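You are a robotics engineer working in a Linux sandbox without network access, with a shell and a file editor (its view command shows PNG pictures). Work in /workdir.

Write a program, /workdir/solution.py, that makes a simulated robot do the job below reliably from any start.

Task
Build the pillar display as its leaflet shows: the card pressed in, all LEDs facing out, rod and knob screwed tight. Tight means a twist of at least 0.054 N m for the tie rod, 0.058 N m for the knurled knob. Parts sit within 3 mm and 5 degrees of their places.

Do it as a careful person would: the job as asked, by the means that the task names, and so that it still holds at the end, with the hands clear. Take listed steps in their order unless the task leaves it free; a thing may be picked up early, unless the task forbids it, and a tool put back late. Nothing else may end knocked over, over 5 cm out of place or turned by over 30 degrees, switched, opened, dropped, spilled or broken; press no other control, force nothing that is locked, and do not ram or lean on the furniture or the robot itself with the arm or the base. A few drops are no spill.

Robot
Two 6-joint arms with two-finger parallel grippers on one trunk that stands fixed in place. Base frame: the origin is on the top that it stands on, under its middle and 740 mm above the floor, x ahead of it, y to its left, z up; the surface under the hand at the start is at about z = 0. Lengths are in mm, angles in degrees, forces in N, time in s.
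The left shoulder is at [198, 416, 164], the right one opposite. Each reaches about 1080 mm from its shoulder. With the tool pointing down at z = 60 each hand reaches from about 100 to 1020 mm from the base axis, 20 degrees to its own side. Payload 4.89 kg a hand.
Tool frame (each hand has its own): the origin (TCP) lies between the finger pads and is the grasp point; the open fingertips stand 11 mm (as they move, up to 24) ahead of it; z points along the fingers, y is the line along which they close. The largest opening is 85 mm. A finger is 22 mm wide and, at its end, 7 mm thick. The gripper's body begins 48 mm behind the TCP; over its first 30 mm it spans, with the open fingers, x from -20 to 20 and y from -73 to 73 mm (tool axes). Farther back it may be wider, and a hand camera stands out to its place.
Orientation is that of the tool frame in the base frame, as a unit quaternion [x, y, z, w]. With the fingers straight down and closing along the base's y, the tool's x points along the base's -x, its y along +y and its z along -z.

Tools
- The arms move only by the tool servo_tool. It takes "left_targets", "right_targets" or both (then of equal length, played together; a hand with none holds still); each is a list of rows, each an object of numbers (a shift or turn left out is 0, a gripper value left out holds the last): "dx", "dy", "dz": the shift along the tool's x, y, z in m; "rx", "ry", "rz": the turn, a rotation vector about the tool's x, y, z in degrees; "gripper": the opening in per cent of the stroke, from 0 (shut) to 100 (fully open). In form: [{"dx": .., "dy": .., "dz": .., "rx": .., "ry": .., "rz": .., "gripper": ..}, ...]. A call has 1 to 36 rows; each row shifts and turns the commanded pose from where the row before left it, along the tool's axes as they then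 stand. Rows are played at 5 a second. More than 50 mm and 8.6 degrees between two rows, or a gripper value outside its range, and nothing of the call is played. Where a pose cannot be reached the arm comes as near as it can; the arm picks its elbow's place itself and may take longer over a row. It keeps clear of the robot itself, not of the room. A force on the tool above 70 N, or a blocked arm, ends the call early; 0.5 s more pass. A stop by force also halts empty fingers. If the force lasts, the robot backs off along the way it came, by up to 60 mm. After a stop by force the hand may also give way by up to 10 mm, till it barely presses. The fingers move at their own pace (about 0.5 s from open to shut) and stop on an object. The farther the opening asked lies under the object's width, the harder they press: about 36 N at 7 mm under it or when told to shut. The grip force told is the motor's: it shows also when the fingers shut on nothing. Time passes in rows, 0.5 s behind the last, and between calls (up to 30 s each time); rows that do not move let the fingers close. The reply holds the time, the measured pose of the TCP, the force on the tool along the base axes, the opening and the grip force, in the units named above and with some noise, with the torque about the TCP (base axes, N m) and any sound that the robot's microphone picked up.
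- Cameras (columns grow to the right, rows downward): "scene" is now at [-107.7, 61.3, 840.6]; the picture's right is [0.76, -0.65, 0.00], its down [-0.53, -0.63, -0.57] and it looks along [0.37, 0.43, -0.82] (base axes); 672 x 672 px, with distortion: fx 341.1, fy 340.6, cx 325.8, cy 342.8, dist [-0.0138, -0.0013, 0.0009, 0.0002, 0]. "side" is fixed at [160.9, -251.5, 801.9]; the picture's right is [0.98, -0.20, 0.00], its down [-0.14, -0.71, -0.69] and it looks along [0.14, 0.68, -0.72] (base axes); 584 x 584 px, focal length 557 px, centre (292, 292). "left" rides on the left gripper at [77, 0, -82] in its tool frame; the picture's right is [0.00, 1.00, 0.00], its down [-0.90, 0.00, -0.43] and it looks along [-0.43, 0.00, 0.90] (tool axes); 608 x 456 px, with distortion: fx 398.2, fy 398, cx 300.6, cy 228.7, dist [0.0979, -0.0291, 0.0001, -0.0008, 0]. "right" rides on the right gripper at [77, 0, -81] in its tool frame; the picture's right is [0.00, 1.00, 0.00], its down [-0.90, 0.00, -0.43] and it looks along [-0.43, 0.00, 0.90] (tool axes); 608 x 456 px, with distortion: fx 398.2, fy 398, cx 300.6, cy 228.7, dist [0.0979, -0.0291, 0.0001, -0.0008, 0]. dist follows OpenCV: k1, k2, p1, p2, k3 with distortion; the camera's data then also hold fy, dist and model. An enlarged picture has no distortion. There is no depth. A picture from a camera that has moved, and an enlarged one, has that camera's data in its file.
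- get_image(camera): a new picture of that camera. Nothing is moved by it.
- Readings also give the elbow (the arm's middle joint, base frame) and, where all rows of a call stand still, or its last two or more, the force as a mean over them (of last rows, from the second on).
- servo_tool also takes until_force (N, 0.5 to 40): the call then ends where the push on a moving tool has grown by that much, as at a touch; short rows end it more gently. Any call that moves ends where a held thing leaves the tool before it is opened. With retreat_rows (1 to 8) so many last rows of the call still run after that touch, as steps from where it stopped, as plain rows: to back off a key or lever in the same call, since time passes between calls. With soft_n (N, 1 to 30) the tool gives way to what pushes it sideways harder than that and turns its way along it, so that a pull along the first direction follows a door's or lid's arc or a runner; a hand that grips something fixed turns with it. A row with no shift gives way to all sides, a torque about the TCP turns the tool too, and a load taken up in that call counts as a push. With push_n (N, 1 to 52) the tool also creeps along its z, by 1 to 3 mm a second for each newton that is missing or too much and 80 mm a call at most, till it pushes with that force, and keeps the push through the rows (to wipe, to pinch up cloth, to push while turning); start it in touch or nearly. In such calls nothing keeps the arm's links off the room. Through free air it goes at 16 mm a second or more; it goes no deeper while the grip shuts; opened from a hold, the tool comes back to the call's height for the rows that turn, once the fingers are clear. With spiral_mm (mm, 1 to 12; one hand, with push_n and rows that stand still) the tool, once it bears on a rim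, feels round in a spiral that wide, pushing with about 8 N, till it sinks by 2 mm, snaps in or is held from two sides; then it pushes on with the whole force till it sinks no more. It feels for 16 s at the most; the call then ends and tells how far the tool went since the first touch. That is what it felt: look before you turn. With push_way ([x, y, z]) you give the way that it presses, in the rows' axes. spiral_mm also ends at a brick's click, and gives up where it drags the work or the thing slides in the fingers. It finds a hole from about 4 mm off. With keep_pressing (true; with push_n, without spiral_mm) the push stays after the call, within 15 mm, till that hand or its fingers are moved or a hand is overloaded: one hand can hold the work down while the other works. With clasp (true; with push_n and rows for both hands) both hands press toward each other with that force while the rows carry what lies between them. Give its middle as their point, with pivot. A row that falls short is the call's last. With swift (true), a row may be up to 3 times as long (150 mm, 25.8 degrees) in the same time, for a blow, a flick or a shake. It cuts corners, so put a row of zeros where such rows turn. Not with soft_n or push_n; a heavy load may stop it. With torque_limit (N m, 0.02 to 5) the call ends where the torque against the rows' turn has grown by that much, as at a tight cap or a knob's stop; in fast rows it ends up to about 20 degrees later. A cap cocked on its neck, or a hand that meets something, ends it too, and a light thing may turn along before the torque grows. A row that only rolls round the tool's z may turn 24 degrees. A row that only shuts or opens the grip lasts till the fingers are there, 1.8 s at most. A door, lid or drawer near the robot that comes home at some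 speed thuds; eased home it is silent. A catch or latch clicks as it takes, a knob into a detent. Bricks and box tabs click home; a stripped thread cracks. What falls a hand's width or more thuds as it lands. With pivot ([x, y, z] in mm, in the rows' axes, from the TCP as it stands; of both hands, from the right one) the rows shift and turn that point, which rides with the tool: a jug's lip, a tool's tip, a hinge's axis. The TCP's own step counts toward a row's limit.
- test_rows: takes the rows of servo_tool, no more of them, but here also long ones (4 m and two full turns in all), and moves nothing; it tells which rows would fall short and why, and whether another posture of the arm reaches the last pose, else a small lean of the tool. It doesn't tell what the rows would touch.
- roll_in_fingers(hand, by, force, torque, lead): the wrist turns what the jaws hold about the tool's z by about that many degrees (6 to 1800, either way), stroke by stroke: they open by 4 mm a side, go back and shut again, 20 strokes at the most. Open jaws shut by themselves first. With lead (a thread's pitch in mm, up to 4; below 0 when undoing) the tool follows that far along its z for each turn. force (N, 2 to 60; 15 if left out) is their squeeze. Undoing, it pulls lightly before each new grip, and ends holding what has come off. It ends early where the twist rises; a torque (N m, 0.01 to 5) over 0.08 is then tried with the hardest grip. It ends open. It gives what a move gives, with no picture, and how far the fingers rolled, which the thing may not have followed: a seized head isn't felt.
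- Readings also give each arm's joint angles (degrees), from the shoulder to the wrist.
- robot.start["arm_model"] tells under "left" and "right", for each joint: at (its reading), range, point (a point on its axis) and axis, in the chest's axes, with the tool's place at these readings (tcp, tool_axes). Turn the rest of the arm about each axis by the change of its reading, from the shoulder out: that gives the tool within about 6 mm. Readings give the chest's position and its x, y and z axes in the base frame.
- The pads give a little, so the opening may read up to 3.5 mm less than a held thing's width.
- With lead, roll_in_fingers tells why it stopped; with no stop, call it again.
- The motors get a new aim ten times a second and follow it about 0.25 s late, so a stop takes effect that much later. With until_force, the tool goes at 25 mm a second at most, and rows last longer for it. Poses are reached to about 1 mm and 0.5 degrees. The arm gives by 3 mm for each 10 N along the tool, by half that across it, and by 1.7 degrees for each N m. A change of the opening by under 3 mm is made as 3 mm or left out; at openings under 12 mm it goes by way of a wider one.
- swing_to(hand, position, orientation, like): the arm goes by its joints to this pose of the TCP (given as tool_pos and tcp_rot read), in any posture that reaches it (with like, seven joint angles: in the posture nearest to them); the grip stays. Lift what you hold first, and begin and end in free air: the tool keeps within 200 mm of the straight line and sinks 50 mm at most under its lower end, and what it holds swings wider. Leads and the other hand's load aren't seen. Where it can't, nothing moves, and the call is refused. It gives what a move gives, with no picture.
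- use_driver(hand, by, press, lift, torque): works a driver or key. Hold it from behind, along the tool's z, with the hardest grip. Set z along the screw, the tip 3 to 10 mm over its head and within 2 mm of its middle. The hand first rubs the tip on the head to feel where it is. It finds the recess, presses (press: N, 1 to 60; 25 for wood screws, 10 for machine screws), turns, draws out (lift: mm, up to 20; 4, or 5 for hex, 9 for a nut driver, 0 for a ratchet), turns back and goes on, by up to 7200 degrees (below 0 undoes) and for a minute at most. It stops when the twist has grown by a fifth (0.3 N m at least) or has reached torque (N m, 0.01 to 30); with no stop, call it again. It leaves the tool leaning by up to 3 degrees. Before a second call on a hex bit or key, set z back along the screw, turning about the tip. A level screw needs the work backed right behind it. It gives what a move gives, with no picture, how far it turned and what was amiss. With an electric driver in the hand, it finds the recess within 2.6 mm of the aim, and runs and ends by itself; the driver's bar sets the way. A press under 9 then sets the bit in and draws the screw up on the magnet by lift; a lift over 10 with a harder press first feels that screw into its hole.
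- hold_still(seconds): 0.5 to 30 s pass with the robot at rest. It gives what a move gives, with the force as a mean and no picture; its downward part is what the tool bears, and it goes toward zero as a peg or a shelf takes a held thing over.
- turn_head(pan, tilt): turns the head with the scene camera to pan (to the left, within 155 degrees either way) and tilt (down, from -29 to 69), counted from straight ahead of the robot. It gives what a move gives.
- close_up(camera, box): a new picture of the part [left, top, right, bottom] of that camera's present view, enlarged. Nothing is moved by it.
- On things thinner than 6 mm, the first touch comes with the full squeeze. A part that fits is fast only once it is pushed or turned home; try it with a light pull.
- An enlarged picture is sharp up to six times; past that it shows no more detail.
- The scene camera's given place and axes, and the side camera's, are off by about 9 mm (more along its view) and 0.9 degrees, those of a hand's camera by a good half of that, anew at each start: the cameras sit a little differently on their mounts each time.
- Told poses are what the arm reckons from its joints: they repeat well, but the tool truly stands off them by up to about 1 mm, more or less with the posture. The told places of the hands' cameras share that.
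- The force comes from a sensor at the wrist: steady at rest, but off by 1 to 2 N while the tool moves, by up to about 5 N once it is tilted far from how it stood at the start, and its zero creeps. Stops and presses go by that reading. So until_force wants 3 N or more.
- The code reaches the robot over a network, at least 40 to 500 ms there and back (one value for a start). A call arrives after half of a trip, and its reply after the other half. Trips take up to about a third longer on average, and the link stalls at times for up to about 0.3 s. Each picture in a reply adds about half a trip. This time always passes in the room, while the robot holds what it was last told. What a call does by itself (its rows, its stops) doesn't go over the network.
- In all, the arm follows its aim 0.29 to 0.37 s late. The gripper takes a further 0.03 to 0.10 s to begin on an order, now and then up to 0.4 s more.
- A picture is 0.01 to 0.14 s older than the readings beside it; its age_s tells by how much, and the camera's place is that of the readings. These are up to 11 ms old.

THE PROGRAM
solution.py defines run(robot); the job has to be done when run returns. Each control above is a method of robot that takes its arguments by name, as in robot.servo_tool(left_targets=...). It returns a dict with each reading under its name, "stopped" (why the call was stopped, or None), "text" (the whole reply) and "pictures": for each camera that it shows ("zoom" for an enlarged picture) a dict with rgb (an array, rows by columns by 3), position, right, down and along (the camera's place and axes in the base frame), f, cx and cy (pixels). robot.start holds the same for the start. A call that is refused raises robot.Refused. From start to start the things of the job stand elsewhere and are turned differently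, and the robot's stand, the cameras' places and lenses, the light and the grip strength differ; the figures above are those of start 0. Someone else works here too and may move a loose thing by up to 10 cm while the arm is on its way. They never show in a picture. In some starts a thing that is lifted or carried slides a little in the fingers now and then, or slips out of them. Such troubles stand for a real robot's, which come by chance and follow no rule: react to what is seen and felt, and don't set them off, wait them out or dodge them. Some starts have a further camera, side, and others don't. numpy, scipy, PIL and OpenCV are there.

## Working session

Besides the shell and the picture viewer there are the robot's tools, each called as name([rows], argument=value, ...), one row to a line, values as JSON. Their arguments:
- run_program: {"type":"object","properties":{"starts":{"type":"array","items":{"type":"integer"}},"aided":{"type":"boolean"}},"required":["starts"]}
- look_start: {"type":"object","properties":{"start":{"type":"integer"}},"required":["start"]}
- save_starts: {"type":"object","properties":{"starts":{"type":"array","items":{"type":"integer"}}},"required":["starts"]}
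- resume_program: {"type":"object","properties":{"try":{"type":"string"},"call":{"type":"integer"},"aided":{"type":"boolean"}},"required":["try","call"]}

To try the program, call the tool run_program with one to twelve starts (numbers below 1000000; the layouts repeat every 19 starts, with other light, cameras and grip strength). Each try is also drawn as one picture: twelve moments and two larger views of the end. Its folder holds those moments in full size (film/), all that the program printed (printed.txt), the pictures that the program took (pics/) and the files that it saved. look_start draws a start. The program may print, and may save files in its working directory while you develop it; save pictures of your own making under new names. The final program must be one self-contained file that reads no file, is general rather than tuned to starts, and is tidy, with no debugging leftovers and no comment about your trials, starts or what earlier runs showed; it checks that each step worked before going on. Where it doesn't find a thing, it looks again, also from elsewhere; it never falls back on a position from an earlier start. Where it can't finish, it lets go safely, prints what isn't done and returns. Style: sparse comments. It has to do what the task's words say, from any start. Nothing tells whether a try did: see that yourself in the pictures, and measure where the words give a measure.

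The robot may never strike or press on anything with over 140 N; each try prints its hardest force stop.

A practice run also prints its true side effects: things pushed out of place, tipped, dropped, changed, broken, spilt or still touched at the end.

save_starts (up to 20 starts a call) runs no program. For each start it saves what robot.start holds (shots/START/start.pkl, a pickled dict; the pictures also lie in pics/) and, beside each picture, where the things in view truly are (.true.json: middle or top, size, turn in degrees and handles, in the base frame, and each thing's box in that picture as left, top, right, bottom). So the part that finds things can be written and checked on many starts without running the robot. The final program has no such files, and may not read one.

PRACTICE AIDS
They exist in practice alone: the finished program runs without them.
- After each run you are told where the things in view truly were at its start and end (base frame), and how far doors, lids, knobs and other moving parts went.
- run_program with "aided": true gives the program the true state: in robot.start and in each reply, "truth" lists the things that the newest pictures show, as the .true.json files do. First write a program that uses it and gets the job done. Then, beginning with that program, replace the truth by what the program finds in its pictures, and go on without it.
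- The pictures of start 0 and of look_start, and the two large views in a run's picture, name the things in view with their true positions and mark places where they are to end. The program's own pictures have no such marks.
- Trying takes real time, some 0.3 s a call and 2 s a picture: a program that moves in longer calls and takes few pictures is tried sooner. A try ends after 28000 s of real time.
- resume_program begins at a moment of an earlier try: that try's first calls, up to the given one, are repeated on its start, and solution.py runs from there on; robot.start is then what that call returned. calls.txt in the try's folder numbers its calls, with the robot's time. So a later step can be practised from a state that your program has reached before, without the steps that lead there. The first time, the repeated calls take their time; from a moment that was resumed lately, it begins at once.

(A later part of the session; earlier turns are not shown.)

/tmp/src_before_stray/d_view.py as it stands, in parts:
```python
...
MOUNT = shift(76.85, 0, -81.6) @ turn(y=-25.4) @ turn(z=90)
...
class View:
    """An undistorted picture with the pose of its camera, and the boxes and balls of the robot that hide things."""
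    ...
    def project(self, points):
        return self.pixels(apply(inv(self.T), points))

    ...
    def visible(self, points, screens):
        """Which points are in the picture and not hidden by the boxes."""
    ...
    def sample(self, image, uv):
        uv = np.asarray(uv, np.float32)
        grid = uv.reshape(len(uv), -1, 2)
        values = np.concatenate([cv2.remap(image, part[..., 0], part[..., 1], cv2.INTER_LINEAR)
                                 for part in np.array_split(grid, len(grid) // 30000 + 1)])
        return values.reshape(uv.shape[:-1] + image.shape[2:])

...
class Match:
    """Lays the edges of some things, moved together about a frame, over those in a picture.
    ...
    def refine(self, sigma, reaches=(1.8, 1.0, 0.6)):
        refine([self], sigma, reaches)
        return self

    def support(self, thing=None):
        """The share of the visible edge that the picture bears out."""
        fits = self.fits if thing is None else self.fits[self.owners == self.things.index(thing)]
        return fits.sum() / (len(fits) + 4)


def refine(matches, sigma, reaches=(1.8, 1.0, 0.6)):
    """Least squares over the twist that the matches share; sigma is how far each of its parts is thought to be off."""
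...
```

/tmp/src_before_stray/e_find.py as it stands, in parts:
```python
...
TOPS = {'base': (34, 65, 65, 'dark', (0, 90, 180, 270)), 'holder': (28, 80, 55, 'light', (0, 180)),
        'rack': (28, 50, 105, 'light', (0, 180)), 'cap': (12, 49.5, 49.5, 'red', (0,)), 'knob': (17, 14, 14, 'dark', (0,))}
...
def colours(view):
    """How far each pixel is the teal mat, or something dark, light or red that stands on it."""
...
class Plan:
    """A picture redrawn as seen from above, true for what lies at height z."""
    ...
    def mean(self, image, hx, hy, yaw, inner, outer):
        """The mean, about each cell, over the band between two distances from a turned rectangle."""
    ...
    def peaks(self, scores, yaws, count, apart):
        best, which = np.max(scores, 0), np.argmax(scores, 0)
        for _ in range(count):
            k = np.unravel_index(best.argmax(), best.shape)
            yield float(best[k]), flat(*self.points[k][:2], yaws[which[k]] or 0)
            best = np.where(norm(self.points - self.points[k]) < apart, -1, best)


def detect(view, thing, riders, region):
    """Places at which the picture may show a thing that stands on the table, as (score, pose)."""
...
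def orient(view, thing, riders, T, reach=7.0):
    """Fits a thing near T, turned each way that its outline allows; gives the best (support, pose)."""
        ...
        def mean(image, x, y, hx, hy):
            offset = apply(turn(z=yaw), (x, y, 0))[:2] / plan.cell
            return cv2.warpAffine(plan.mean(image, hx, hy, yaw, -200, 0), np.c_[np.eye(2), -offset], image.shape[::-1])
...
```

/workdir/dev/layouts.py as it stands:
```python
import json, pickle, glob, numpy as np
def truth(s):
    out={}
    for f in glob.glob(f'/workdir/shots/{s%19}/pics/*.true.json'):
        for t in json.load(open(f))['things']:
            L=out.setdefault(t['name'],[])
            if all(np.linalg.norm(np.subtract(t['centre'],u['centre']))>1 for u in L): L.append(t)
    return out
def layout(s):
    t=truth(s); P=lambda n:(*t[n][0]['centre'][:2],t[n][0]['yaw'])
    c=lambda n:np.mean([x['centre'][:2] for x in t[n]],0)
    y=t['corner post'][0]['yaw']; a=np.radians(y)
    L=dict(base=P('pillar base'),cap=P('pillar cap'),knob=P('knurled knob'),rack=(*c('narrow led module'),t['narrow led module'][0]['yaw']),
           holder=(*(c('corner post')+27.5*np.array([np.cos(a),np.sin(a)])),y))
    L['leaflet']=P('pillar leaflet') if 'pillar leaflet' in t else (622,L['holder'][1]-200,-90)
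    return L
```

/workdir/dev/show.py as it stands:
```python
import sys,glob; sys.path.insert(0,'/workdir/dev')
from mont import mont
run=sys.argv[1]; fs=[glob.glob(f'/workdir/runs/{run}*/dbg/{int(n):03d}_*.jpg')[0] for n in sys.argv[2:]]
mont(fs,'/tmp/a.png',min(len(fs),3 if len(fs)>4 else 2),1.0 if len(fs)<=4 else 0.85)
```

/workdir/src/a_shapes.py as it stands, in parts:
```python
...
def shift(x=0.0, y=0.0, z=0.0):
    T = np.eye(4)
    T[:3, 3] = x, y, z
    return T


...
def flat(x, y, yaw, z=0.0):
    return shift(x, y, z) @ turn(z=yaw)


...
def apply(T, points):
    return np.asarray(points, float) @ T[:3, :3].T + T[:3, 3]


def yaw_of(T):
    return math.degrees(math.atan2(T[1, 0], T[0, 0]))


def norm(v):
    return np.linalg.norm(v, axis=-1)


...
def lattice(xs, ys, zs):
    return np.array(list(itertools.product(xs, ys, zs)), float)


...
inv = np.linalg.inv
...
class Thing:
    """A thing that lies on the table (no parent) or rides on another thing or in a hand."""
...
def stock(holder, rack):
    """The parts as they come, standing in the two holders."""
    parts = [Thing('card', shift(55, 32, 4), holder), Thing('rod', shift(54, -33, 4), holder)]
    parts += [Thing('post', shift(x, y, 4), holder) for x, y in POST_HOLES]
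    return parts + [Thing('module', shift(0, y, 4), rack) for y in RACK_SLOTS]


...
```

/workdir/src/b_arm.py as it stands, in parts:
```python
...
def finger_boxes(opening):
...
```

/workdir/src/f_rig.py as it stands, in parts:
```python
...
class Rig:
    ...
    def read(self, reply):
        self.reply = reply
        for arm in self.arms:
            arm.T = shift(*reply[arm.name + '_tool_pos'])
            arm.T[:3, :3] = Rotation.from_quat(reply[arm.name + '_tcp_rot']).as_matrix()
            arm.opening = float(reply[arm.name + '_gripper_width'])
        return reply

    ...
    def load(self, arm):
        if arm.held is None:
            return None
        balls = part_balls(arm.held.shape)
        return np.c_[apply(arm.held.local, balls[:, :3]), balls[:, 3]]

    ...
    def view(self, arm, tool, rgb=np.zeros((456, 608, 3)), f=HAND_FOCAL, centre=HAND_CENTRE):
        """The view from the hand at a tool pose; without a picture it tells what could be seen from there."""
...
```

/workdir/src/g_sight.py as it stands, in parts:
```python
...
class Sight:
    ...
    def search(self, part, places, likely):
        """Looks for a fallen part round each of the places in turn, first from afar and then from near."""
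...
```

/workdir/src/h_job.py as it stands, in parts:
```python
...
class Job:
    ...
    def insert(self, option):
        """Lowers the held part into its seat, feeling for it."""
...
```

View /tmp/a.png

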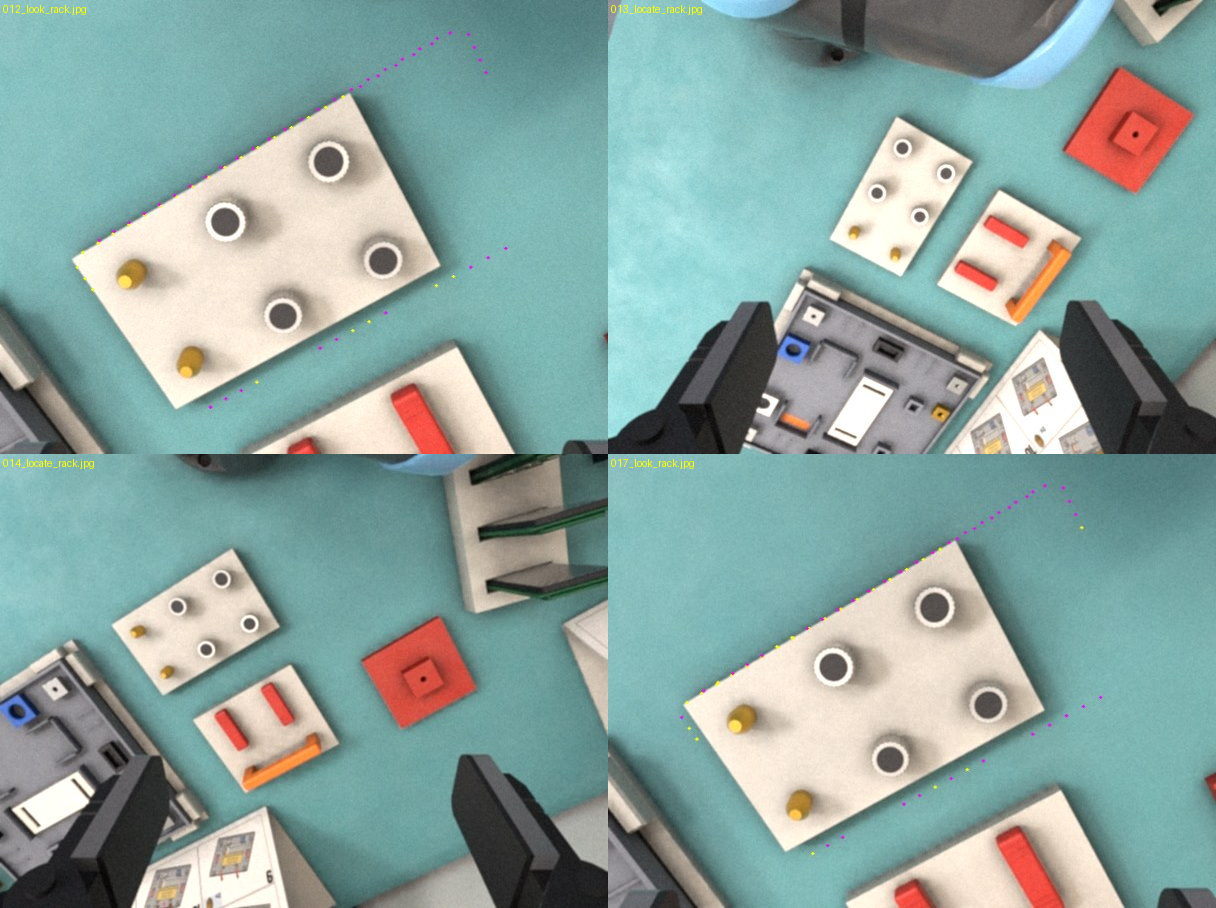

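```bash
cd /workdir && cat dev/det_test.py; cat dev/tail_survey.py; cat dev/mont.py; ls runs/036_start54/pics | head -30; ls runs | tr '\n' ' '
```

```text
import sys; sys.path.insert(0,'/workdir/dev')
from lib import *
from layouts import *
def surveys():
    for f in sorted(glob.glob('/workdir/runs/02[45]_start*/survey.pkl')):
        s=int(f.split('start')[1].split('/')[0]); yield s,[view(d) for d in pickle.load(open(f,'rb'))]
SYM=dict(base=360,holder=360,rack=180,cap=90,knob=1)
if __name__=='__main__':
  for s,V in surveys():
    L=layout(s); th={k:Thing(k,np.eye(4)) for k in TOPS}; parts=stock(th['holder'],th['rack']); t0=time.time()
    ends=table_ends(V[:4]); o=f'{s} '; reg=((0,ends[0]),(max(ends[2],-800),ends[1]))
    for k,t in th.items():
        good,bad=[],[0]
        for v in V[:2]:
            for sc,T in detect(v,t,[p for p in parts if p.parent is t],reg):
                e=norm(T[:2,3]-L[k][:2]); a=abs((yaw_of(T)-L[k][2]+SYM[k]/2)%SYM[k]-SYM[k]/2)
                (good if e<25 and a<10 else bad).append((sc,e) if e<25 and a<10 else sc)
        o+=f"{k[0]}[{' '.join(f'{sc:.2f}/{e:.0f}' for sc,e in good)}|{max(bad):.2f}] "
    for k,t in th.items(): t.local=flat(*L[k])
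    lf=find_leaflet(V[:4],list(th.values()),((200,ends[0]),(L['base'][1]-550,L['base'][1]+550)))
    print(o,np.round(ends),'leaf',None if lf is None else np.round(np.array([*apply(lf,(97,0,0))[:2],yaw_of(lf)-90])-L['leaflet']),f'{time.time()-t0:.1f}s')
import pickle
def run(robot):
    rig=Rig(robot); out=[]
    def keep(v,tag): out.append(dict(tag=tag,rgb=v.rgb.astype(np.uint8),f=v.f,centre=v.centre,told=v.told,tool=getattr(v,'tool',None),arms=[a.T for a in rig.arms]))
    for arm in rig.arms:
        c=arm.config(arm.T); 
        cs=np.array([(c[0],r,720,0,0,c[5]) for r in np.arange(280,560,20)]); x=arm.pose(cs)[:,0,3]
        c2=cs[np.argmin(np.abs(x-450)+0.3*cs[:,1])]
        W=arm.pose(c2)[:3,3]+242*UP
        arm.perch=shift(*W)
        rig.move(arm,curve(arm,[c,arm.config(arm.perch@DOWN@turn(y=25)@shift(z=242))]))
    for arm in rig.arms: keep(rig.picture(arm),arm.name)
    for pan in (45,-45): keep(rig.head_picture(pan,62),f'head{pan}')
    for arm in rig.arms:
        for side in (-25,25):
            try: rig.move(arm,curve(arm,[arm.config(arm.aim),arm.config(arm.perch@turn(x=side)@DOWN@turn(y=32)@shift(z=242))]))
            except Trouble as e: print(e,[v for k,v in rig.reply.items() if "reach" in k])
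            keep(rig.picture(arm),f'{arm.name}{side}')
    pickle.dump(out,open('survey.pkl','wb'))
import sys
from PIL import Image, ImageDraw
import os
def mont(files,out,cols=2,scale=1.0,rot=False,label=True):
    ims=[Image.open(f).convert('RGB') if isinstance(f,str) else f for f in files]
    if rot: ims=[i.rotate(180) for i in ims]
    w=int(max(i.width for i in ims)*scale);h=int(max(i.height for i in ims)*scale)
    W=Image.new('RGB',(w*cols,h*((len(ims)+cols-1)//cols)))
    for j,im in enumerate(ims):
        im=im.resize((int(im.width*scale),int(im.height*scale)),Image.LANCZOS)
        if label and isinstance(files[j],str): ImageDraw.Draw(im).text((3,3),os.path.basename(files[j]),fill=(255,255,0))
        W.paste(im,((j%cols)*w,(j//cols)*h))
    W.save(out)
if __name__=='__main__':
    a=sys.argv[1:]
    mont(a[4:],a[0],int(a[1]),float(a[2]),a[3]=='r')
000_left.json
000_left.png
000_right.json
000_right.png
000_scene.json
000_scene.png
000_side.json
000_side.png
002_zoom.json
002_zoom.png
004_zoom.json
004_zoom.png
007_zoom.json
007_zoom.png
009_zoom.json
009_zoom.png
012_zoom.json
012_zoom.png
014_zoom.json
014_zoom.png
017_zoom.json
017_zoom.png
020_zoom.json
020_zoom.png
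023_zoom.json
023_zoom.png
026_zoom.json
026_zoom.png
031_zoom.json
031_zoom.png
002_start4 003_start4 004_start4 005_start4 006_start4 007_start4 008_start4 009_start4 010_start4 011_start4 012_start4 013_start4 014_start4 015_start4 016_start4 017_start15 017_start8 018_start4 019_start4 020_start4 021_start4 022_start4 023_start10 023_start6 024_start19 024_start20 024_start30 025_start19 025_start21 025_start22 025_start23 025_start24 025_start25 025_start26 025_start27 025_start28 026_start9 027_start8 027_start9 028_start9 029_start0 029_start12 029_start15 029_start9 030_start0 030_start12 030_start15 030_start9 031_start0 032_start38 032_start39 032_start40 032_start41 032_start42 032_start43 033_start4 034_start45 034_start47 034_start51 034_start52 035_start44 035_start48 036_start49 036_start54 036_start55 036_start56 
```

```bash
cd /workdir && python3 dev/show.py 036_start54 1 2 3 4 5 6; cat runs/036_start54/printed.txt | head -30
```

```text
Trying again: the rack has to be looked at again.
Trying again: the rack has to be looked at again.
Trying again: the rack has to be looked at again.
Trying again: the rack has to be looked at again.
Trying again: the rack has to be looked at again.
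Stopped the rack has to be looked at again ['card', 'rod', 'post', 'post', 'post', 'post', 'module', 'module', 'module', 'module', 'cap', 'knob']
```

View /tmp/a.png

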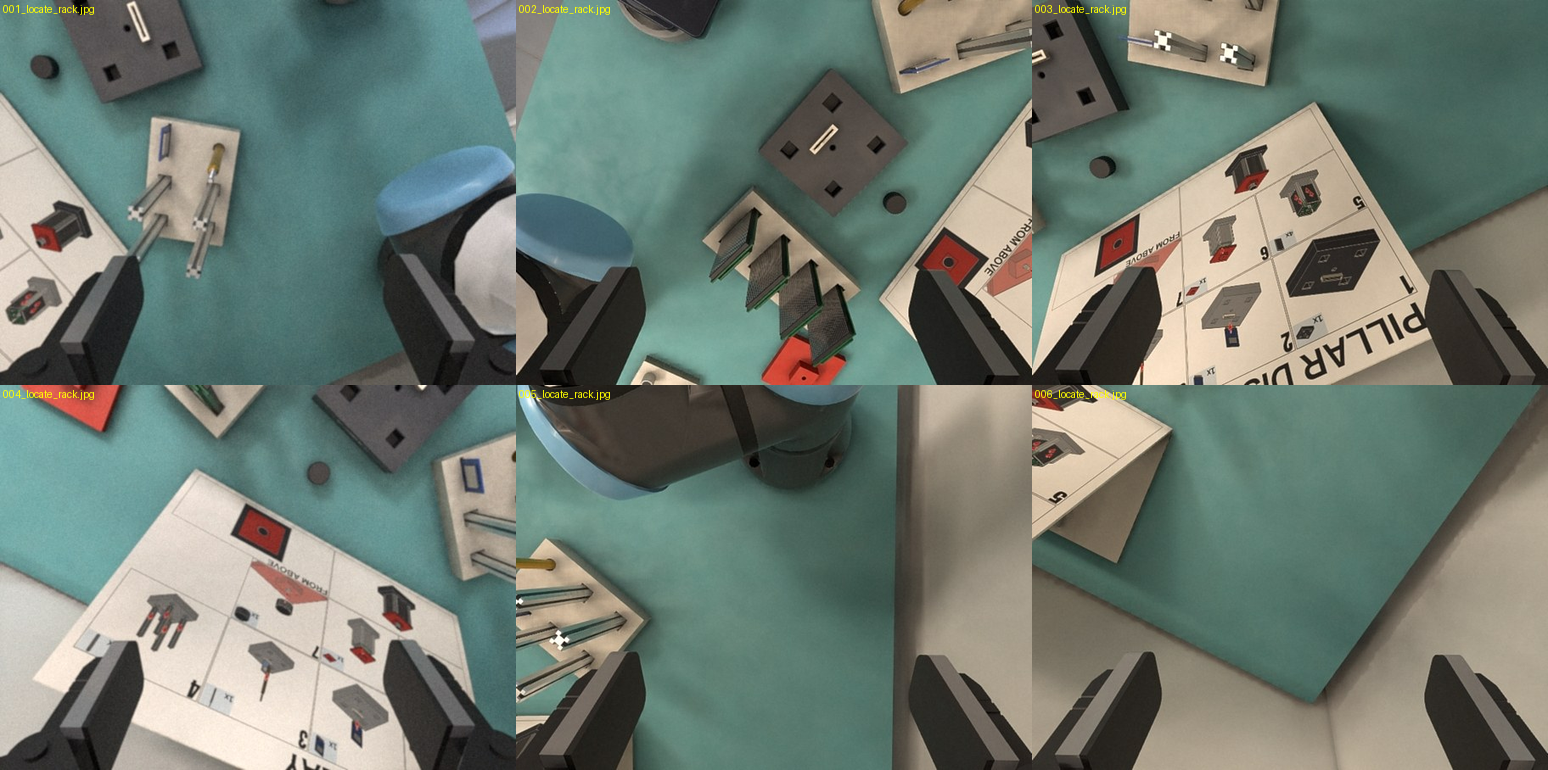

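```bash
cd /workdir && cat dev/layouts.py | head -40; head -c 900 runs/036_start54/pics/007_zoom.json; echo; sed -n 1,24p runs/036_start54/calls.txt | cut -c1-140
```

```text
import json, pickle, glob, numpy as np
def truth(s):
    out={}
    for f in glob.glob(f'/workdir/shots/{s%19}/pics/*.true.json'):
        for t in json.load(open(f))['things']:
            L=out.setdefault(t['name'],[])
            if all(np.linalg.norm(np.subtract(t['centre'],u['centre']))>1 for u in L): L.append(t)
    return out
def layout(s):
    t=truth(s); P=lambda n:(*t[n][0]['centre'][:2],t[n][0]['yaw'])
    c=lambda n:np.mean([x['centre'][:2] for x in t[n]],0)
    y=t['corner post'][0]['yaw']; a=np.radians(y)
    L=dict(base=P('pillar base'),cap=P('pillar cap'),knob=P('knurled knob'),rack=(*c('narrow led module'),t['narrow led module'][0]['yaw']),
           holder=(*(c('corner post')+27.5*np.array([np.cos(a),np.sin(a)])),y))
    L['leaflet']=P('pillar leaflet') if 'pillar leaflet' in t else (622,L['holder'][1]-200,-90)
    return L
{"position": [304.7, 204.0, 542.3], "right": [0.3038, 0.9528, -0.0018], "down": [0.607, -0.1921, 0.7711], "along": [0.7344, -0.2353, -0.6367], "f": 407.5, "cx": 302.5, "cy": 227.8, "age_s": 0.043}
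1 1.8 s turn_head
2 1.9 s close_up
3 4.0 s turn_head
4 4.0 s close_up
5 7.7 s servo_tool
6 7.7 s close_up
7 12.6 s servo_tool
8 12.6 s close_up
9 17.1 s servo_tool
10 17.2 s close_up
11 21.3 s servo_tool
12 21.4 s close_up
13 26.6 s servo_tool
14 26.7 s close_up
15 32.8 s servo_tool
16 32.8 s close_up
17 37.8 s servo_tool
18 37.8 s close_up
19 43.0 s servo_tool
20 43.1 s close_up
21 48.2 s servo_tool
22 53.5 s servo_tool
23 53.6 s close_up
24 60.7 s servo_tool
```

```bash
cd /workdir && cat > dev/det_data.py <<'E'
import sys; sys.path.insert(0,'/workdir/dev')
from lib import *
from layouts import layout
import json,os
def views_of(d,limit=10):
    out=[]
    for f in sorted(glob.glob(d+'/pics/*_zoom.json'))[2:2+limit]:
        j=json.load(open(f)); im=np.array(Image.open(f[:-5]+'.png').convert('RGB'))
        if j['f']>420 or im.shape[1]!=608: continue
        T=shift(*j['position']); T[:3,:3]=Rotation.from_matrix(np.transpose([j[k] for k in ('right','down','along')])).as_matrix()
        if T[2,3]<380: continue
        tool=T@inv(MOUNT)
        v=View(im,j['f'],(j['cx'],j['cy']),T,None,[(tool,finger_boxes(85)+[[-2],[2]])]); v.name=f; out.append(v)
    return out
def data():
    seen=set()
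    for d in sorted(glob.glob('/workdir/runs/0[2-9][0-9]_start*'))[::-1]:
        s=int(d.split('start')[1]); r=int(d.split('/')[-1][:3])
        if s in seen or r<26: continue
        seen.add(s); V=views_of(d,14 if s==54 else 8)
        if V: yield s,V
if __name__=='__main__':
    for s,V in data(): print(s,s%19,len(V),np.round(layout(s)['rack']))
E
python3 dev/det_data.py
```

```text
56 18 8 [334. 298. -93.]
55 17 8 [281.  45. -84.]
54 16 14 [ 285. -226. -104.]
49 11 8 [312. 370. -98.]
48 10 8 [318. 279. -94.]
44 6 8 [324. 284. -92.]
52 14 8 [ 205. -110.  -64.]
51 13 8 [384. -70. -87.]
47 9 8 [403. -76. -92.]
45 7 8 [ 300. -254.  -82.]
43 5 8 [ 370. -250.  -90.]
42 4 8 [ 318. -106.  -92.]
41 3 8 [380.   4. -84.]
40 2 8 [ 390. -243.  -99.]
39 1 8 [ 323. -226.  -88.]
38 0 8 [370. 300. -90.]
9 9 8 [403. -76. -92.]
15 15 8 [285. 382. -76.]
12 12 8 [336. 300. -94.]
8 8 8 [310. 410. -78.]
```

```bash
cd /workdir && cat > dev/det2.py <<'E'
from det_data import *
SYM=dict(base=360,holder=360,rack=180,cap=90,knob=1)
kinds=sys.argv[1:] or list(TOPS)
for s,V in data():
    L=layout(s); th={k:Thing(k,np.eye(4)) for k in TOPS}; parts=stock(th['holder'],th['rack']); t0=time.time()
    o=f'{s} '
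    for k in kinds:
        t=th[k]; good,bad=[],[(0,)]
        for i,v in enumerate(V):
            c=v.T[:2,3]; reg=((max(c[0]-520,0),min(c[0]+520,700)),(c[1]-520,c[1]+520))
            for sc,T in detect(v,t,[p for p in parts if p.parent is t],reg):
                e=norm(T[:2,3]-L[k][:2]); a=abs((yaw_of(T)-L[k][2]+SYM[k]/2)%SYM[k]-SYM[k]/2)
                if e<25 and a<10: good.append(sc)
                else: bad.append((sc,i,round(e),round(a)))
        b=max(bad)
        o+=f"{k[0]}[{' '.join(f'{sc:.2f}' for sc in sorted(good)[::-1][:4])}|{b[0]:.2f}{b[1:] if b[0]>0.6 else ''}] "
    print(o,f'{time.time()-t0:.0f}s',flush=True)
E
python3 dev/det2.py
```

```text
56 b[1.22 0.67|0.46] h[0.99|0.48] r[1.01|0.61(6, 384, 84)] c[1.23|0.00] k[1.18 0.54|0.60(6, 448, 0)]  20s
55 b[|0.42] h[1.13 0.79 0.63|0.61(7, 19, 179)] r[1.21|0.61(1, 236, 74)] c[1.28 1.26|0.00] k[1.01|0.60(3, 325, 0)]  20s
54 b[1.21 1.15|0.45] h[1.06 0.94 0.41|0.49] r[0.76|0.77(7, 321, 78)] c[1.29|0.00] k[1.20 1.20 1.20 1.20|0.70(12, 624, 0)]  38s
49 b[1.21|0.49] h[0.85|0.56] r[1.04|0.89(7, 560, 12)] c[|0.00] k[1.06 0.89|0.51]  21s
48 b[0.83|0.37] h[0.91|0.50] r[0.96|0.58] c[1.19|0.00] k[1.09 1.06|0.66(3, 78, 0)]  20s
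44 b[1.25 1.01 0.36|0.38] h[0.79|0.63(5, 899, 116)] r[1.30|0.55] c[1.32|0.00] k[1.21 1.21 1.20 1.19|0.63(7, 216, 0)]  22s
52 b[|0.58] h[|0.58] r[|0.58] c[|0.00] k[1.16 1.01 0.70 0.67|0.60]  21s
51 b[|0.51] h[0.98 0.70|0.54] r[1.26|0.64(3, 329, 88)] c[|0.00] k[1.21 1.18 1.09 0.97|0.60(7, 166, 0)]  20s
47 b[1.31 1.01 0.85|0.55] h[1.07|0.56] r[1.09|0.45] c[|0.44] k[1.18|0.61(1, 286, 0)]  21s
45 b[0.82 0.72 0.59|0.55] h[1.13|0.55] r[1.15|0.54] c[1.35 1.16|0.33] k[1.19|0.67(6, 350, 0)]  22s
43 b[1.31|0.54] h[1.20|0.52] r[|0.70(7, 400, 89)] c[|0.00] k[1.17 1.10 0.72 0.70|0.65(0, 279, 0)]  21s
42 b[1.04 1.00|0.38] h[|0.56] r[1.17|0.45] c[|0.00] k[|0.63(7, 131, 0)]  21s
41 b[|0.44] h[1.00 0.44|0.59] r[1.07|0.51] c[|0.00] k[1.11|0.60]  21s
40 b[0.64|0.51] h[|0.53] r[|0.89(7, 352, 84)] c[1.26 0.98|0.36] k[|0.71(6, 234, 0)]  20s
39 b[1.14|0.60(7, 760, 13)] h[|0.61(7, 784, 21)] r[1.17|0.93(7, 331, 89)] c[0.62|0.00] k[0.91|0.65(6, 246, 0)]  20s
38 b[0.94|0.46] h[|0.57] r[1.18|0.54] c[1.33|0.34] k[1.17 0.73|0.58]  19s
9 b[1.17 1.02 0.92|0.61(7, 235, 34)] h[1.14|0.56] r[1.34|0.82(7, 58, 1)] c[|0.00] k[1.18|0.65(6, 274, 0)]  19s
15 b[1.27|0.41] h[0.96 0.86|0.55] r[1.12|0.96(6, 48, 1)] c[1.35 1.32 1.26 1.21|0.41] k[1.19 1.17 1.09|0.64(2, 284, 0)]  20s
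12 b[1.27 1.09|0.46] h[0.79|0.63(5, 911, 85)] r[1.13|0.63(2, 450, 86)] c[1.24 1.21 1.20 1.16|0.36] k[1.04 0.86|0.63(3, 287, 0)]  20s
8 b[1.15|0.51] h[0.79 0.75|0.55] r[0.87|0.80(6, 34, 0)] c[1.23 1.06 0.95 0.63|0.36] k[1.14 1.12 0.86 0.54|0.74(7, 125, 0)]  19s
```

```bash
cd /workdir && cat > dev/det3.py <<'E'
from det_data import *
SYM=dict(base=360,holder=360,rack=180,cap=90,knob=1)
def feats(view,thing,riders,T):
    thing.local=T; z,hx,hy,colour,_=TOPS[thing.kind]
    scr=[(t.T,t.shape.screens) for t in [thing]+riders]; C=colours(view)
    def share(points,image):
        p=points[view.visible(points,scr)]
        return view.sample(image.astype(np.float32),view.project(p)).mean() if len(p)>3 else np.nan
    top=apply(T,lattice(np.linspace(6-hx,hx-6,9),np.linspace(6-hy,hy-6,13),(z,)))
    own=share(top,C[colour])
    whole=view.visible(top,[]).mean()
    mod=np.nan
    if thing.kind=='rack':
        mod=min(share(apply(m.T,lattice((-22,0,22),(-6.5,6.5),(40,60,80,100,112))),np.maximum(C['dark'],C['green'])) for m in riders)
        mod2=share(np.concatenate([apply(m.T,lattice((-22,0,22),(-6.5,6.5),(40,60,80,100,112))) for m in riders]),np.maximum(C['dark'],C['green']))
        return own,whole,mod,mod2
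    return own,whole
def detect2(view, thing, riders, region):
    z, hx, hy, colour, _ = TOPS[thing.kind]
    plan = Plan(view, z, region)
    if not plan.valid.any(): return []
    own, mat, kind = plan[colour], plan['mat'], thing.kind
    filled = (1 - mat) * plan.valid
    yaws = range(0, 90 if hx == hy else 180, 4)
    ring = mat if kind != 'base' else (1 - own) * plan.valid
    scores = [(plan.mean(0.6 * own + 0.4 * filled, hx, hy, a, -20, -1) + plan.mean(ring, hx, hy, a, 1, 10) - 1)
                  * np.sqrt(np.abs(plan.mean(own, hx, hy, a, -200, 0))) for a in yaws]
    return [(r,score, *orient(view, thing, riders, T)) for r,(score, T) in enumerate(plan.peaks(scores, yaws, 5, hx)) if score > 0.03]
k=sys.argv[1]
for s,V in data():
    L=layout(s); th={k:Thing(k,np.eye(4)) for k in TOPS}; parts=stock(th['holder'],th['rack']); t=th[k]; R=[p for p in parts if p.parent is t]
    for i,v in enumerate(V):
        c=v.T[:2,3]; reg=((max(c[0]-520,0),min(c[0]+520,700)),(c[1]-520,c[1]+520))
        t.local=flat(*L[k]); vis=v.visible(apply(t.T,lattice(*t.shape.bounds.T)),[]).mean(); got=False
        for r,sc,sup,T in detect2(v,t,R,reg):
            e=norm(T[:2,3]-L[k][:2]); a=abs((yaw_of(T)-L[k][2]+SYM[k]/2)%SYM[k]-SYM[k]/2); ok=e<25 and a<10; got|=ok
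            f=feats(v,t,R,T)
            if ok or sup>0.3 and (k!='rack' or f[3]>0.4): print('OK ' if ok else '   ',s,i,r,f'{sc:.2f} sup {sup:.2f}',np.array(f),round(e),round(a),flush=True)
        if not got and vis>0.6: print('MISS',s,i,vis)
E
python3 dev/det3.py rack | sort
```

```text
    15 6 0 0.35 sup 0.53 [0.61 0.97 0.   0.46] 48 1
    51 7 4 0.20 sup 0.54 [0.74 1.   0.02 0.64] 61 0
    8 3 2 0.11 sup 0.56 [0.77 1.   0.   0.48] 54 1
    9 7 2 0.25 sup 0.55 [0.79 1.   0.02 0.55] 58 1
    9 7 4 0.18 sup 0.59 [0.77 1.   0.   0.51] 50 1
MISS 15 3 0.75
MISS 38 1 0.625
MISS 38 3 0.75
MISS 40 6 0.75
MISS 40 7 0.75
MISS 43 6 0.75
MISS 44 3 0.75
MISS 48 3 0.625
MISS 56 3 0.625
OK  12 3 3 0.20 sup 0.82 [0.95 0.93 0.48 0.68] 10 1
OK  12 7 0 0.38 sup 0.69 [0.94 1.   0.65 0.71] 12 1
OK  15 7 1 0.35 sup 0.73 [0.89 0.85 0.41 0.54] 7 1
OK  38 7 1 0.36 sup 0.77 [0.97 0.98 0.3  0.59] 3 0
OK  39 6 1 0.31 sup 0.89 [0.94 1.   0.26 0.51] 2 0
OK  41 7 1 0.29 sup 0.80 [0.94 1.   0.67 0.81] 5 0
OK  42 7 2 0.34 sup 0.80 [0.95 0.95 0.24 0.39] 2 0
OK  44 7 0 0.40 sup 0.86 [0.94 1.   0.57 0.63] 2 0
OK  45 6 1 0.33 sup 0.82 [0.82 0.99 0.37 0.43] 11 0
OK  47 7 0 0.35 sup 0.69 [0.94 1.   0.49 0.78] 2 1
OK  48 7 1 0.33 sup 0.56 [1.   0.99 0.48 0.68] 5 2
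OK  49 3 1 0.32 sup 0.68 [0.97 1.   0.45 0.56] 5 1
OK  49 6 3 0.31 sup 0.86 [0.95 0.85 0.14 0.45] 3 0
OK  51 7 0 0.42 sup 0.77 [0.94 1.   0.59 0.84] 7 0
OK  54 9 0 0.16 sup 0.74 [0.94 1.   0.86 0.95] 3 1
OK  55 7 1 0.38 sup 0.78 [0.93 1.   0.65 0.69] 7 1
OK  56 7 1 0.35 sup 0.58 [1.   0.98 0.32 0.58] 9 1
OK  8 3 0 0.18 sup 0.84 [0.9  0.97 0.45 0.55] 4 0
OK  9 7 0 0.46 sup 0.78 [0.86 1.   0.32 0.75] 5 0
```

```bash
cd /workdir && python3 - <<'E'
s=open('dev/det3.py').read()
s=s.replace("""        return own,whole,mod,mod2""","""        m=Match(view,[thing]+riders,T).refine((1,1,6,0,0,1))
        mod3=min(share(apply(m.T,lattice((-22,0,22),(-6.5,6.5),(60,80,100,112))),1-C['mat']) for m in riders)
        return own,whole,mod,mod2,mod3,min(m.support(r) for r in riders)""")
open('dev/det3.py','w').write(s)
E
(python3 dev/det3.py rack | sort | grep -v MISS > /tmp/r.txt; python3 dev/det3.py cap | sort > /tmp/c.txt) & (python3 dev/det3.py holder | sort > /tmp/h.txt;  python3 dev/det3.py base | sort > /tmp/b.txt); wait; cat /tmp/r.txt; for k in h b c; do echo $k; grep OK /tmp/$k.txt | awk '{print $5,$7,$8,$9,$10}' | sort -k2 | head -12 | tr '\n' ';'; echo; grep -c MISS /tmp/$k.txt; grep -v "OK\|MISS" /tmp/$k.txt | sort -k6 -r | head -6; done
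```

```text
    15 6 0 0.35 sup 0.53 [0.61 0.97 0.   0.46 0.   0.06] 48 1
    51 7 4 0.20 sup 0.54 [0.74 1.   0.02 0.64 0.97 0.18] 61 0
    8 3 2 0.11 sup 0.56 [0.77 1.   0.   0.48 0.   0.03] 54 1
    9 7 2 0.25 sup 0.55 [0.79 1.   0.02 0.55 0.67 0.08] 58 1
    9 7 4 0.18 sup 0.59 [0.77 1.   0.   0.51 0.   0.06] 50 1
OK  12 3 3 0.20 sup 0.82 [0.95 0.93 0.48 0.68 0.79 0.61] 10 1
OK  12 7 0 0.38 sup 0.69 [0.94 1.   0.65 0.71 0.74 0.6 ] 12 1
OK  15 7 1 0.35 sup 0.73 [0.89 0.85 0.41 0.54 0.65 0.2 ] 7 1
OK  38 7 1 0.36 sup 0.77 [0.97 0.98 0.3  0.59 0.66 0.68] 3 0
OK  39 6 1 0.31 sup 0.89 [0.94 1.   0.26 0.51 0.66 0.75] 2 0
OK  41 7 1 0.29 sup 0.80 [0.94 1.   0.67 0.81 0.85 0.57] 5 0
OK  42 7 2 0.34 sup 0.80 [0.95 0.95 0.24 0.39 0.97 0.59] 2 0
OK  44 7 0 0.40 sup 0.86 [0.94 1.   0.57 0.63 0.76 0.73] 2 0
OK  45 6 1 0.33 sup 0.82 [0.82 0.99 0.37 0.43 0.42 0.63] 11 0
OK  47 7 0 0.35 sup 0.69 [0.94 1.   0.49 0.78 0.97 0.53] 2 1
OK  48 7 1 0.33 sup 0.56 [1.   0.99 0.48 0.68 0.71 0.4 ] 5 2
OK  49 3 1 0.32 sup 0.68 [0.97 1.   0.45 0.56 0.82 0.64] 5 1
OK  49 6 3 0.31 sup 0.86 [0.95 0.85 0.14 0.45 1.   0.53] 3 0
OK  51 7 0 0.42 sup 0.77 [0.94 1.   0.59 0.84 0.88 0.43] 7 0
OK  54 9 0 0.16 sup 0.74 [0.94 1.   0.86 0.95 0.85 0.46] 3 1
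OK  55 7 1 0.38 sup 0.78 [0.93 1.   0.65 0.69 0.84 0.58] 7 1
OK  56 7 1 0.35 sup 0.58 [1.   0.98 0.32 0.58 0.75 0.35] 9 1
OK  8 3 0 0.18 sup 0.84 [0.9  0.97 0.45 0.55 0.52 0.64] 4 0
OK  9 7 0 0.46 sup 0.78 [0.86 1.   0.32 0.75 1.   0.69] 5 0
h
0.37 0.19 [0.86 1. ];0.58 0.25 [0.96 1. ];0.19 0.32 [0.9 0.78] 1;0.08 0.34 [0.96 0.65] 6;0.52 0.34 [0.97 1. ];0.54 0.37 [0.97 1. ];0.58 0.38 [0.99 1. ];0.56 0.40 [0.93 1. ];0.51 0.44 [0.97 1. ];0.66 0.48 [0.96 1. ];0.45 0.49 [0.94 0.98] 7;0.53 0.50 [0.95 1. ];
14
    40 6 4 0.15 sup 0.38 [0.77 0.92] 411 92
    49 3 1 0.32 sup 0.32 [0.95 1.  ] 338 85
    15 7 3 0.30 sup 0.32 [0.93 1.  ] 323 82
    39 1 1 0.28 sup 0.31 [0.98 1.  ] 1062 19
    12 5 0 0.47 sup 0.31 [0.97 1.  ] 911 85
    44 5 0 0.45 sup 0.31 [0.97 1.  ] 899 116
b
0.42 0.15 [0.91 1. ];0.74 0.28 [0.93 1. ];0.92 0.28 [0.98 1. ];0.61 0.36 [0.95 1. ];0.35 0.48 [0.81 0.91] 13;0.81 0.61 [0.88 1. ];0.85 0.62 [0.98 1. ];0.56 0.63 [1. 0.91] 2;0.78 0.64 [0.99 1. ];0.77 0.65 [1. 1.] 4;0.89 0.72 [1. 1.] 9;0.45 0.74 [0.83 0.88] 5;
6
    39 7 1 0.33 sup 0.54 [0.47 1.  ] 760 13
    8 5 0 0.20 sup 0.50 [0.18 1.  ] 1035 5
    39 5 1 0.25 sup 0.49 [0.38 1.  ] 939 117
    52 5 0 0.26 sup 0.49 [0.38 1.  ] 922 102
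    52 7 1 0.33 sup 0.48 [0.44 1.  ] 745 94
    45 5 0 0.32 sup 0.47 [0.44 1.  ] 716 77
c
0.20 0.84 [0.99 0.71] 4;0.48 0.84 [0.99 1. ];0.20 0.85 [1. 0.67] 1;0.64 0.88 [0.89 1. ];0.42 0.90 [1. 0.85] 4;0.71 0.90 [1. 1.] 9;0.66 0.92 [1. 1.] 12;0.67 0.92 [1. 1.] 8;0.62 0.93 [1. 0.98] 10;0.51 0.93 [1. 0.9] 6;0.70 0.93 [1. 1.] 1;0.80 0.93 [1. 1.] 1;
2
    47 7 0 0.15 sup 0.54 [0.6  0.96] 35 0
    38 5 0 0.05 sup 0.52 [0.3 1. ] 302 1
    44 5 0 0.05 sup 0.51 [0.37 1.  ] 209 33
    15 5 0 0.05 sup 0.51 [0.36 1.  ] 279 6
    56 5 0 0.03 sup 0.51 [0.27 1.  ] 213 12
    12 5 3 0.05 sup 0.50 [0.34 1.  ] 313 14
```

```bash
cd /workdir && grep -h "Trying again" runs/0*/printed.txt | sed 's/[0-9]\+ mm/N mm/' | sort | uniq -c | sort -rn | head -30; grep -l "looked at again\|stands otherwise" runs/0*/printed.txt; grep -H "looked at again\|stands otherwise" runs/0*/log.txt | grep -v 036_start54 | cut -c1-120
```

```text
     17 Trying again: no arm can bring the rod to the base.
     15 Trying again: no arm can bring the card to the base.
     12 Trying again: the rack has to be looked at again.
      9 Trying again: the left arm was stopped: out of reach.
      7 Trying again: injected.
      4 Trying again: the rod is not where it was seen.
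      4 Trying again: the module is not where it was seen.
      3 Trying again: the module slid N mm in the fingers.
      3 Trying again: the fingers missed the card.
      3 Trying again: the cap left the fingers.
      2 Trying again: the rod left the fingers.
      2 Trying again: the post slid N mm in the fingers.
      2 Trying again: the module left the fingers.
      2 Trying again: the module does not go in.
      2 Trying again: the card slid N mm in the fingers.
      2 Trying again: the card does not go in.
      1 Trying again: the rod slid N mm in the fingers.
      1 Trying again: the rack stands otherwise than it was thought to.
      1 Trying again: the left arm was stopped: stopped in row 4 (left hand): the held thing left the tool; the commanded pose is now the measured one.
      1 Trying again: the left arm was stopped: stopped in row 4 (left hand): the force on the tool passed its limit at 80 N (the readings are from after the stop); the commanded pose is now the measured one.
      1 Trying again: the left arm was stopped: stopped in row 4 (left hand): the force on the tool passed its limit at 70 N (the readings are from after the stop); the commanded pose is now the measured one.
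      1 Trying again: the card left the fingers.
      1 Trying again: the card is not where it was seen.
      1 Trying again: the base stands otherwise than it was thought to.
runs/026_start9/printed.txt
runs/029_start15/printed.txt
runs/030_start15/printed.txt
runs/032_start40/printed.txt
runs/036_start54/printed.txt
runs/029_start15/log.txt:85 trouble the rack has to be looked at again
runs/030_start15/log.txt:151 trouble the base stands otherwise than it was thought to
runs/032_start40/log.txt:218 trouble the rack stands otherwise than it was thought to
runs/034_start52/log.txt:328 trouble the rod stands otherwise than it was thought to
runs/034_start52/log.txt:516 trouble the post stands otherwise than it was thought to
```

```bash
cd /workdir && grep -h " look " runs/03[2-6]*/log.txt | python3 -c "
import sys,re,numpy as np
rows=[]
for l in sys.stdin:
    w=l.split(); v=[float(x) for x in re.findall(r'\[([^\]]*)\]',l)[0].split()]; s=float(re.search(r's=([\d.]+)',l).group(1))
    rows.append((w[2],s,np.hypot(v[0],v[1]),abs(v[5])))
for k in ('base','holder','rack','cap','knob'):
    a=np.array([r[1:] for r in rows if r[0]==k]); print(k,len(a),'support',np.percentile(a[:,0],[0,5,25,50]).round(2),'shift',np.percentile(a[:,1],[50,90,100]).round(1))
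"; grep -n "stands otherwise" -B3 runs/032_start40/log.txt runs/030_start15/log.txt | cut -c1-170; ls shots; python3 - <<'E'
import pickle
d=pickle.load(open('/workdir/shots/0/start.pkl','rb')); print([k for k in d])
E
```

```text
base 81 support [0.57 0.63 0.74 0.8 ] shift [0.3 1.1 2.6]
holder 126 support [0.64 0.67 0.8  0.91] shift [ 0.3  1.5 10.3]
rack 92 support [0.33 0.44 0.69 0.85] shift [ 0.3  5.5 10.5]
cap 17 support [0.75 0.76 0.84 0.86] shift [ 1.6  6.  13.9]
knob 5 support [0.53 0.54 0.59 0.59] shift [1.9 4.2 5. ]
runs/032_start40/log.txt-30-218 look rack n=68 s=0.67 [-2.94  5.99 -0.27  0.    0.   -0.24] #27
runs/032_start40/log.txt-31-218 orient rack 0 0.49 -0.05 0.44
runs/032_start40/log.txt-32-218 orient rack 180 0.66 0.05 0.71
runs/032_start40/log.txt:33:218 trouble the rack stands otherwise than it was thought to
--
runs/030_start15/log.txt-32-141 leaflet [622. 485. -92.]
runs/030_start15/log.txt-33-141 room [0. 0.] [23.12 19.11]
runs/030_start15/log.txt-34-151 look base n=194 s=0.96 [-13.25   9.9   -0.03   0.     0.     3.54] #15
runs/030_start15/log.txt:35:151 trouble the base stands otherwise than it was thought to
0
1
10
11
12
13
14
15
16
17
18
2
3
4
5
6
7
8
9
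['stopped', 'text', 'time_s', 'left_tool_pos', 'left_tcp_rot', 'left_wrist_force', 'left_wrist_torque', 'left_gripper_width', 'left_grasp_force', 'left_joint angles', 'left_elbow', 'right_tool_pos', 'right_tcp_rot', 'right_wrist_force', 'right_wrist_torque', 'right_gripper_width', 'right_grasp_force', 'right_joint angles', 'right_elbow', 'chest position', 'chest axes', 'head pan, tilt', 'pictures', 'arm_model']
```

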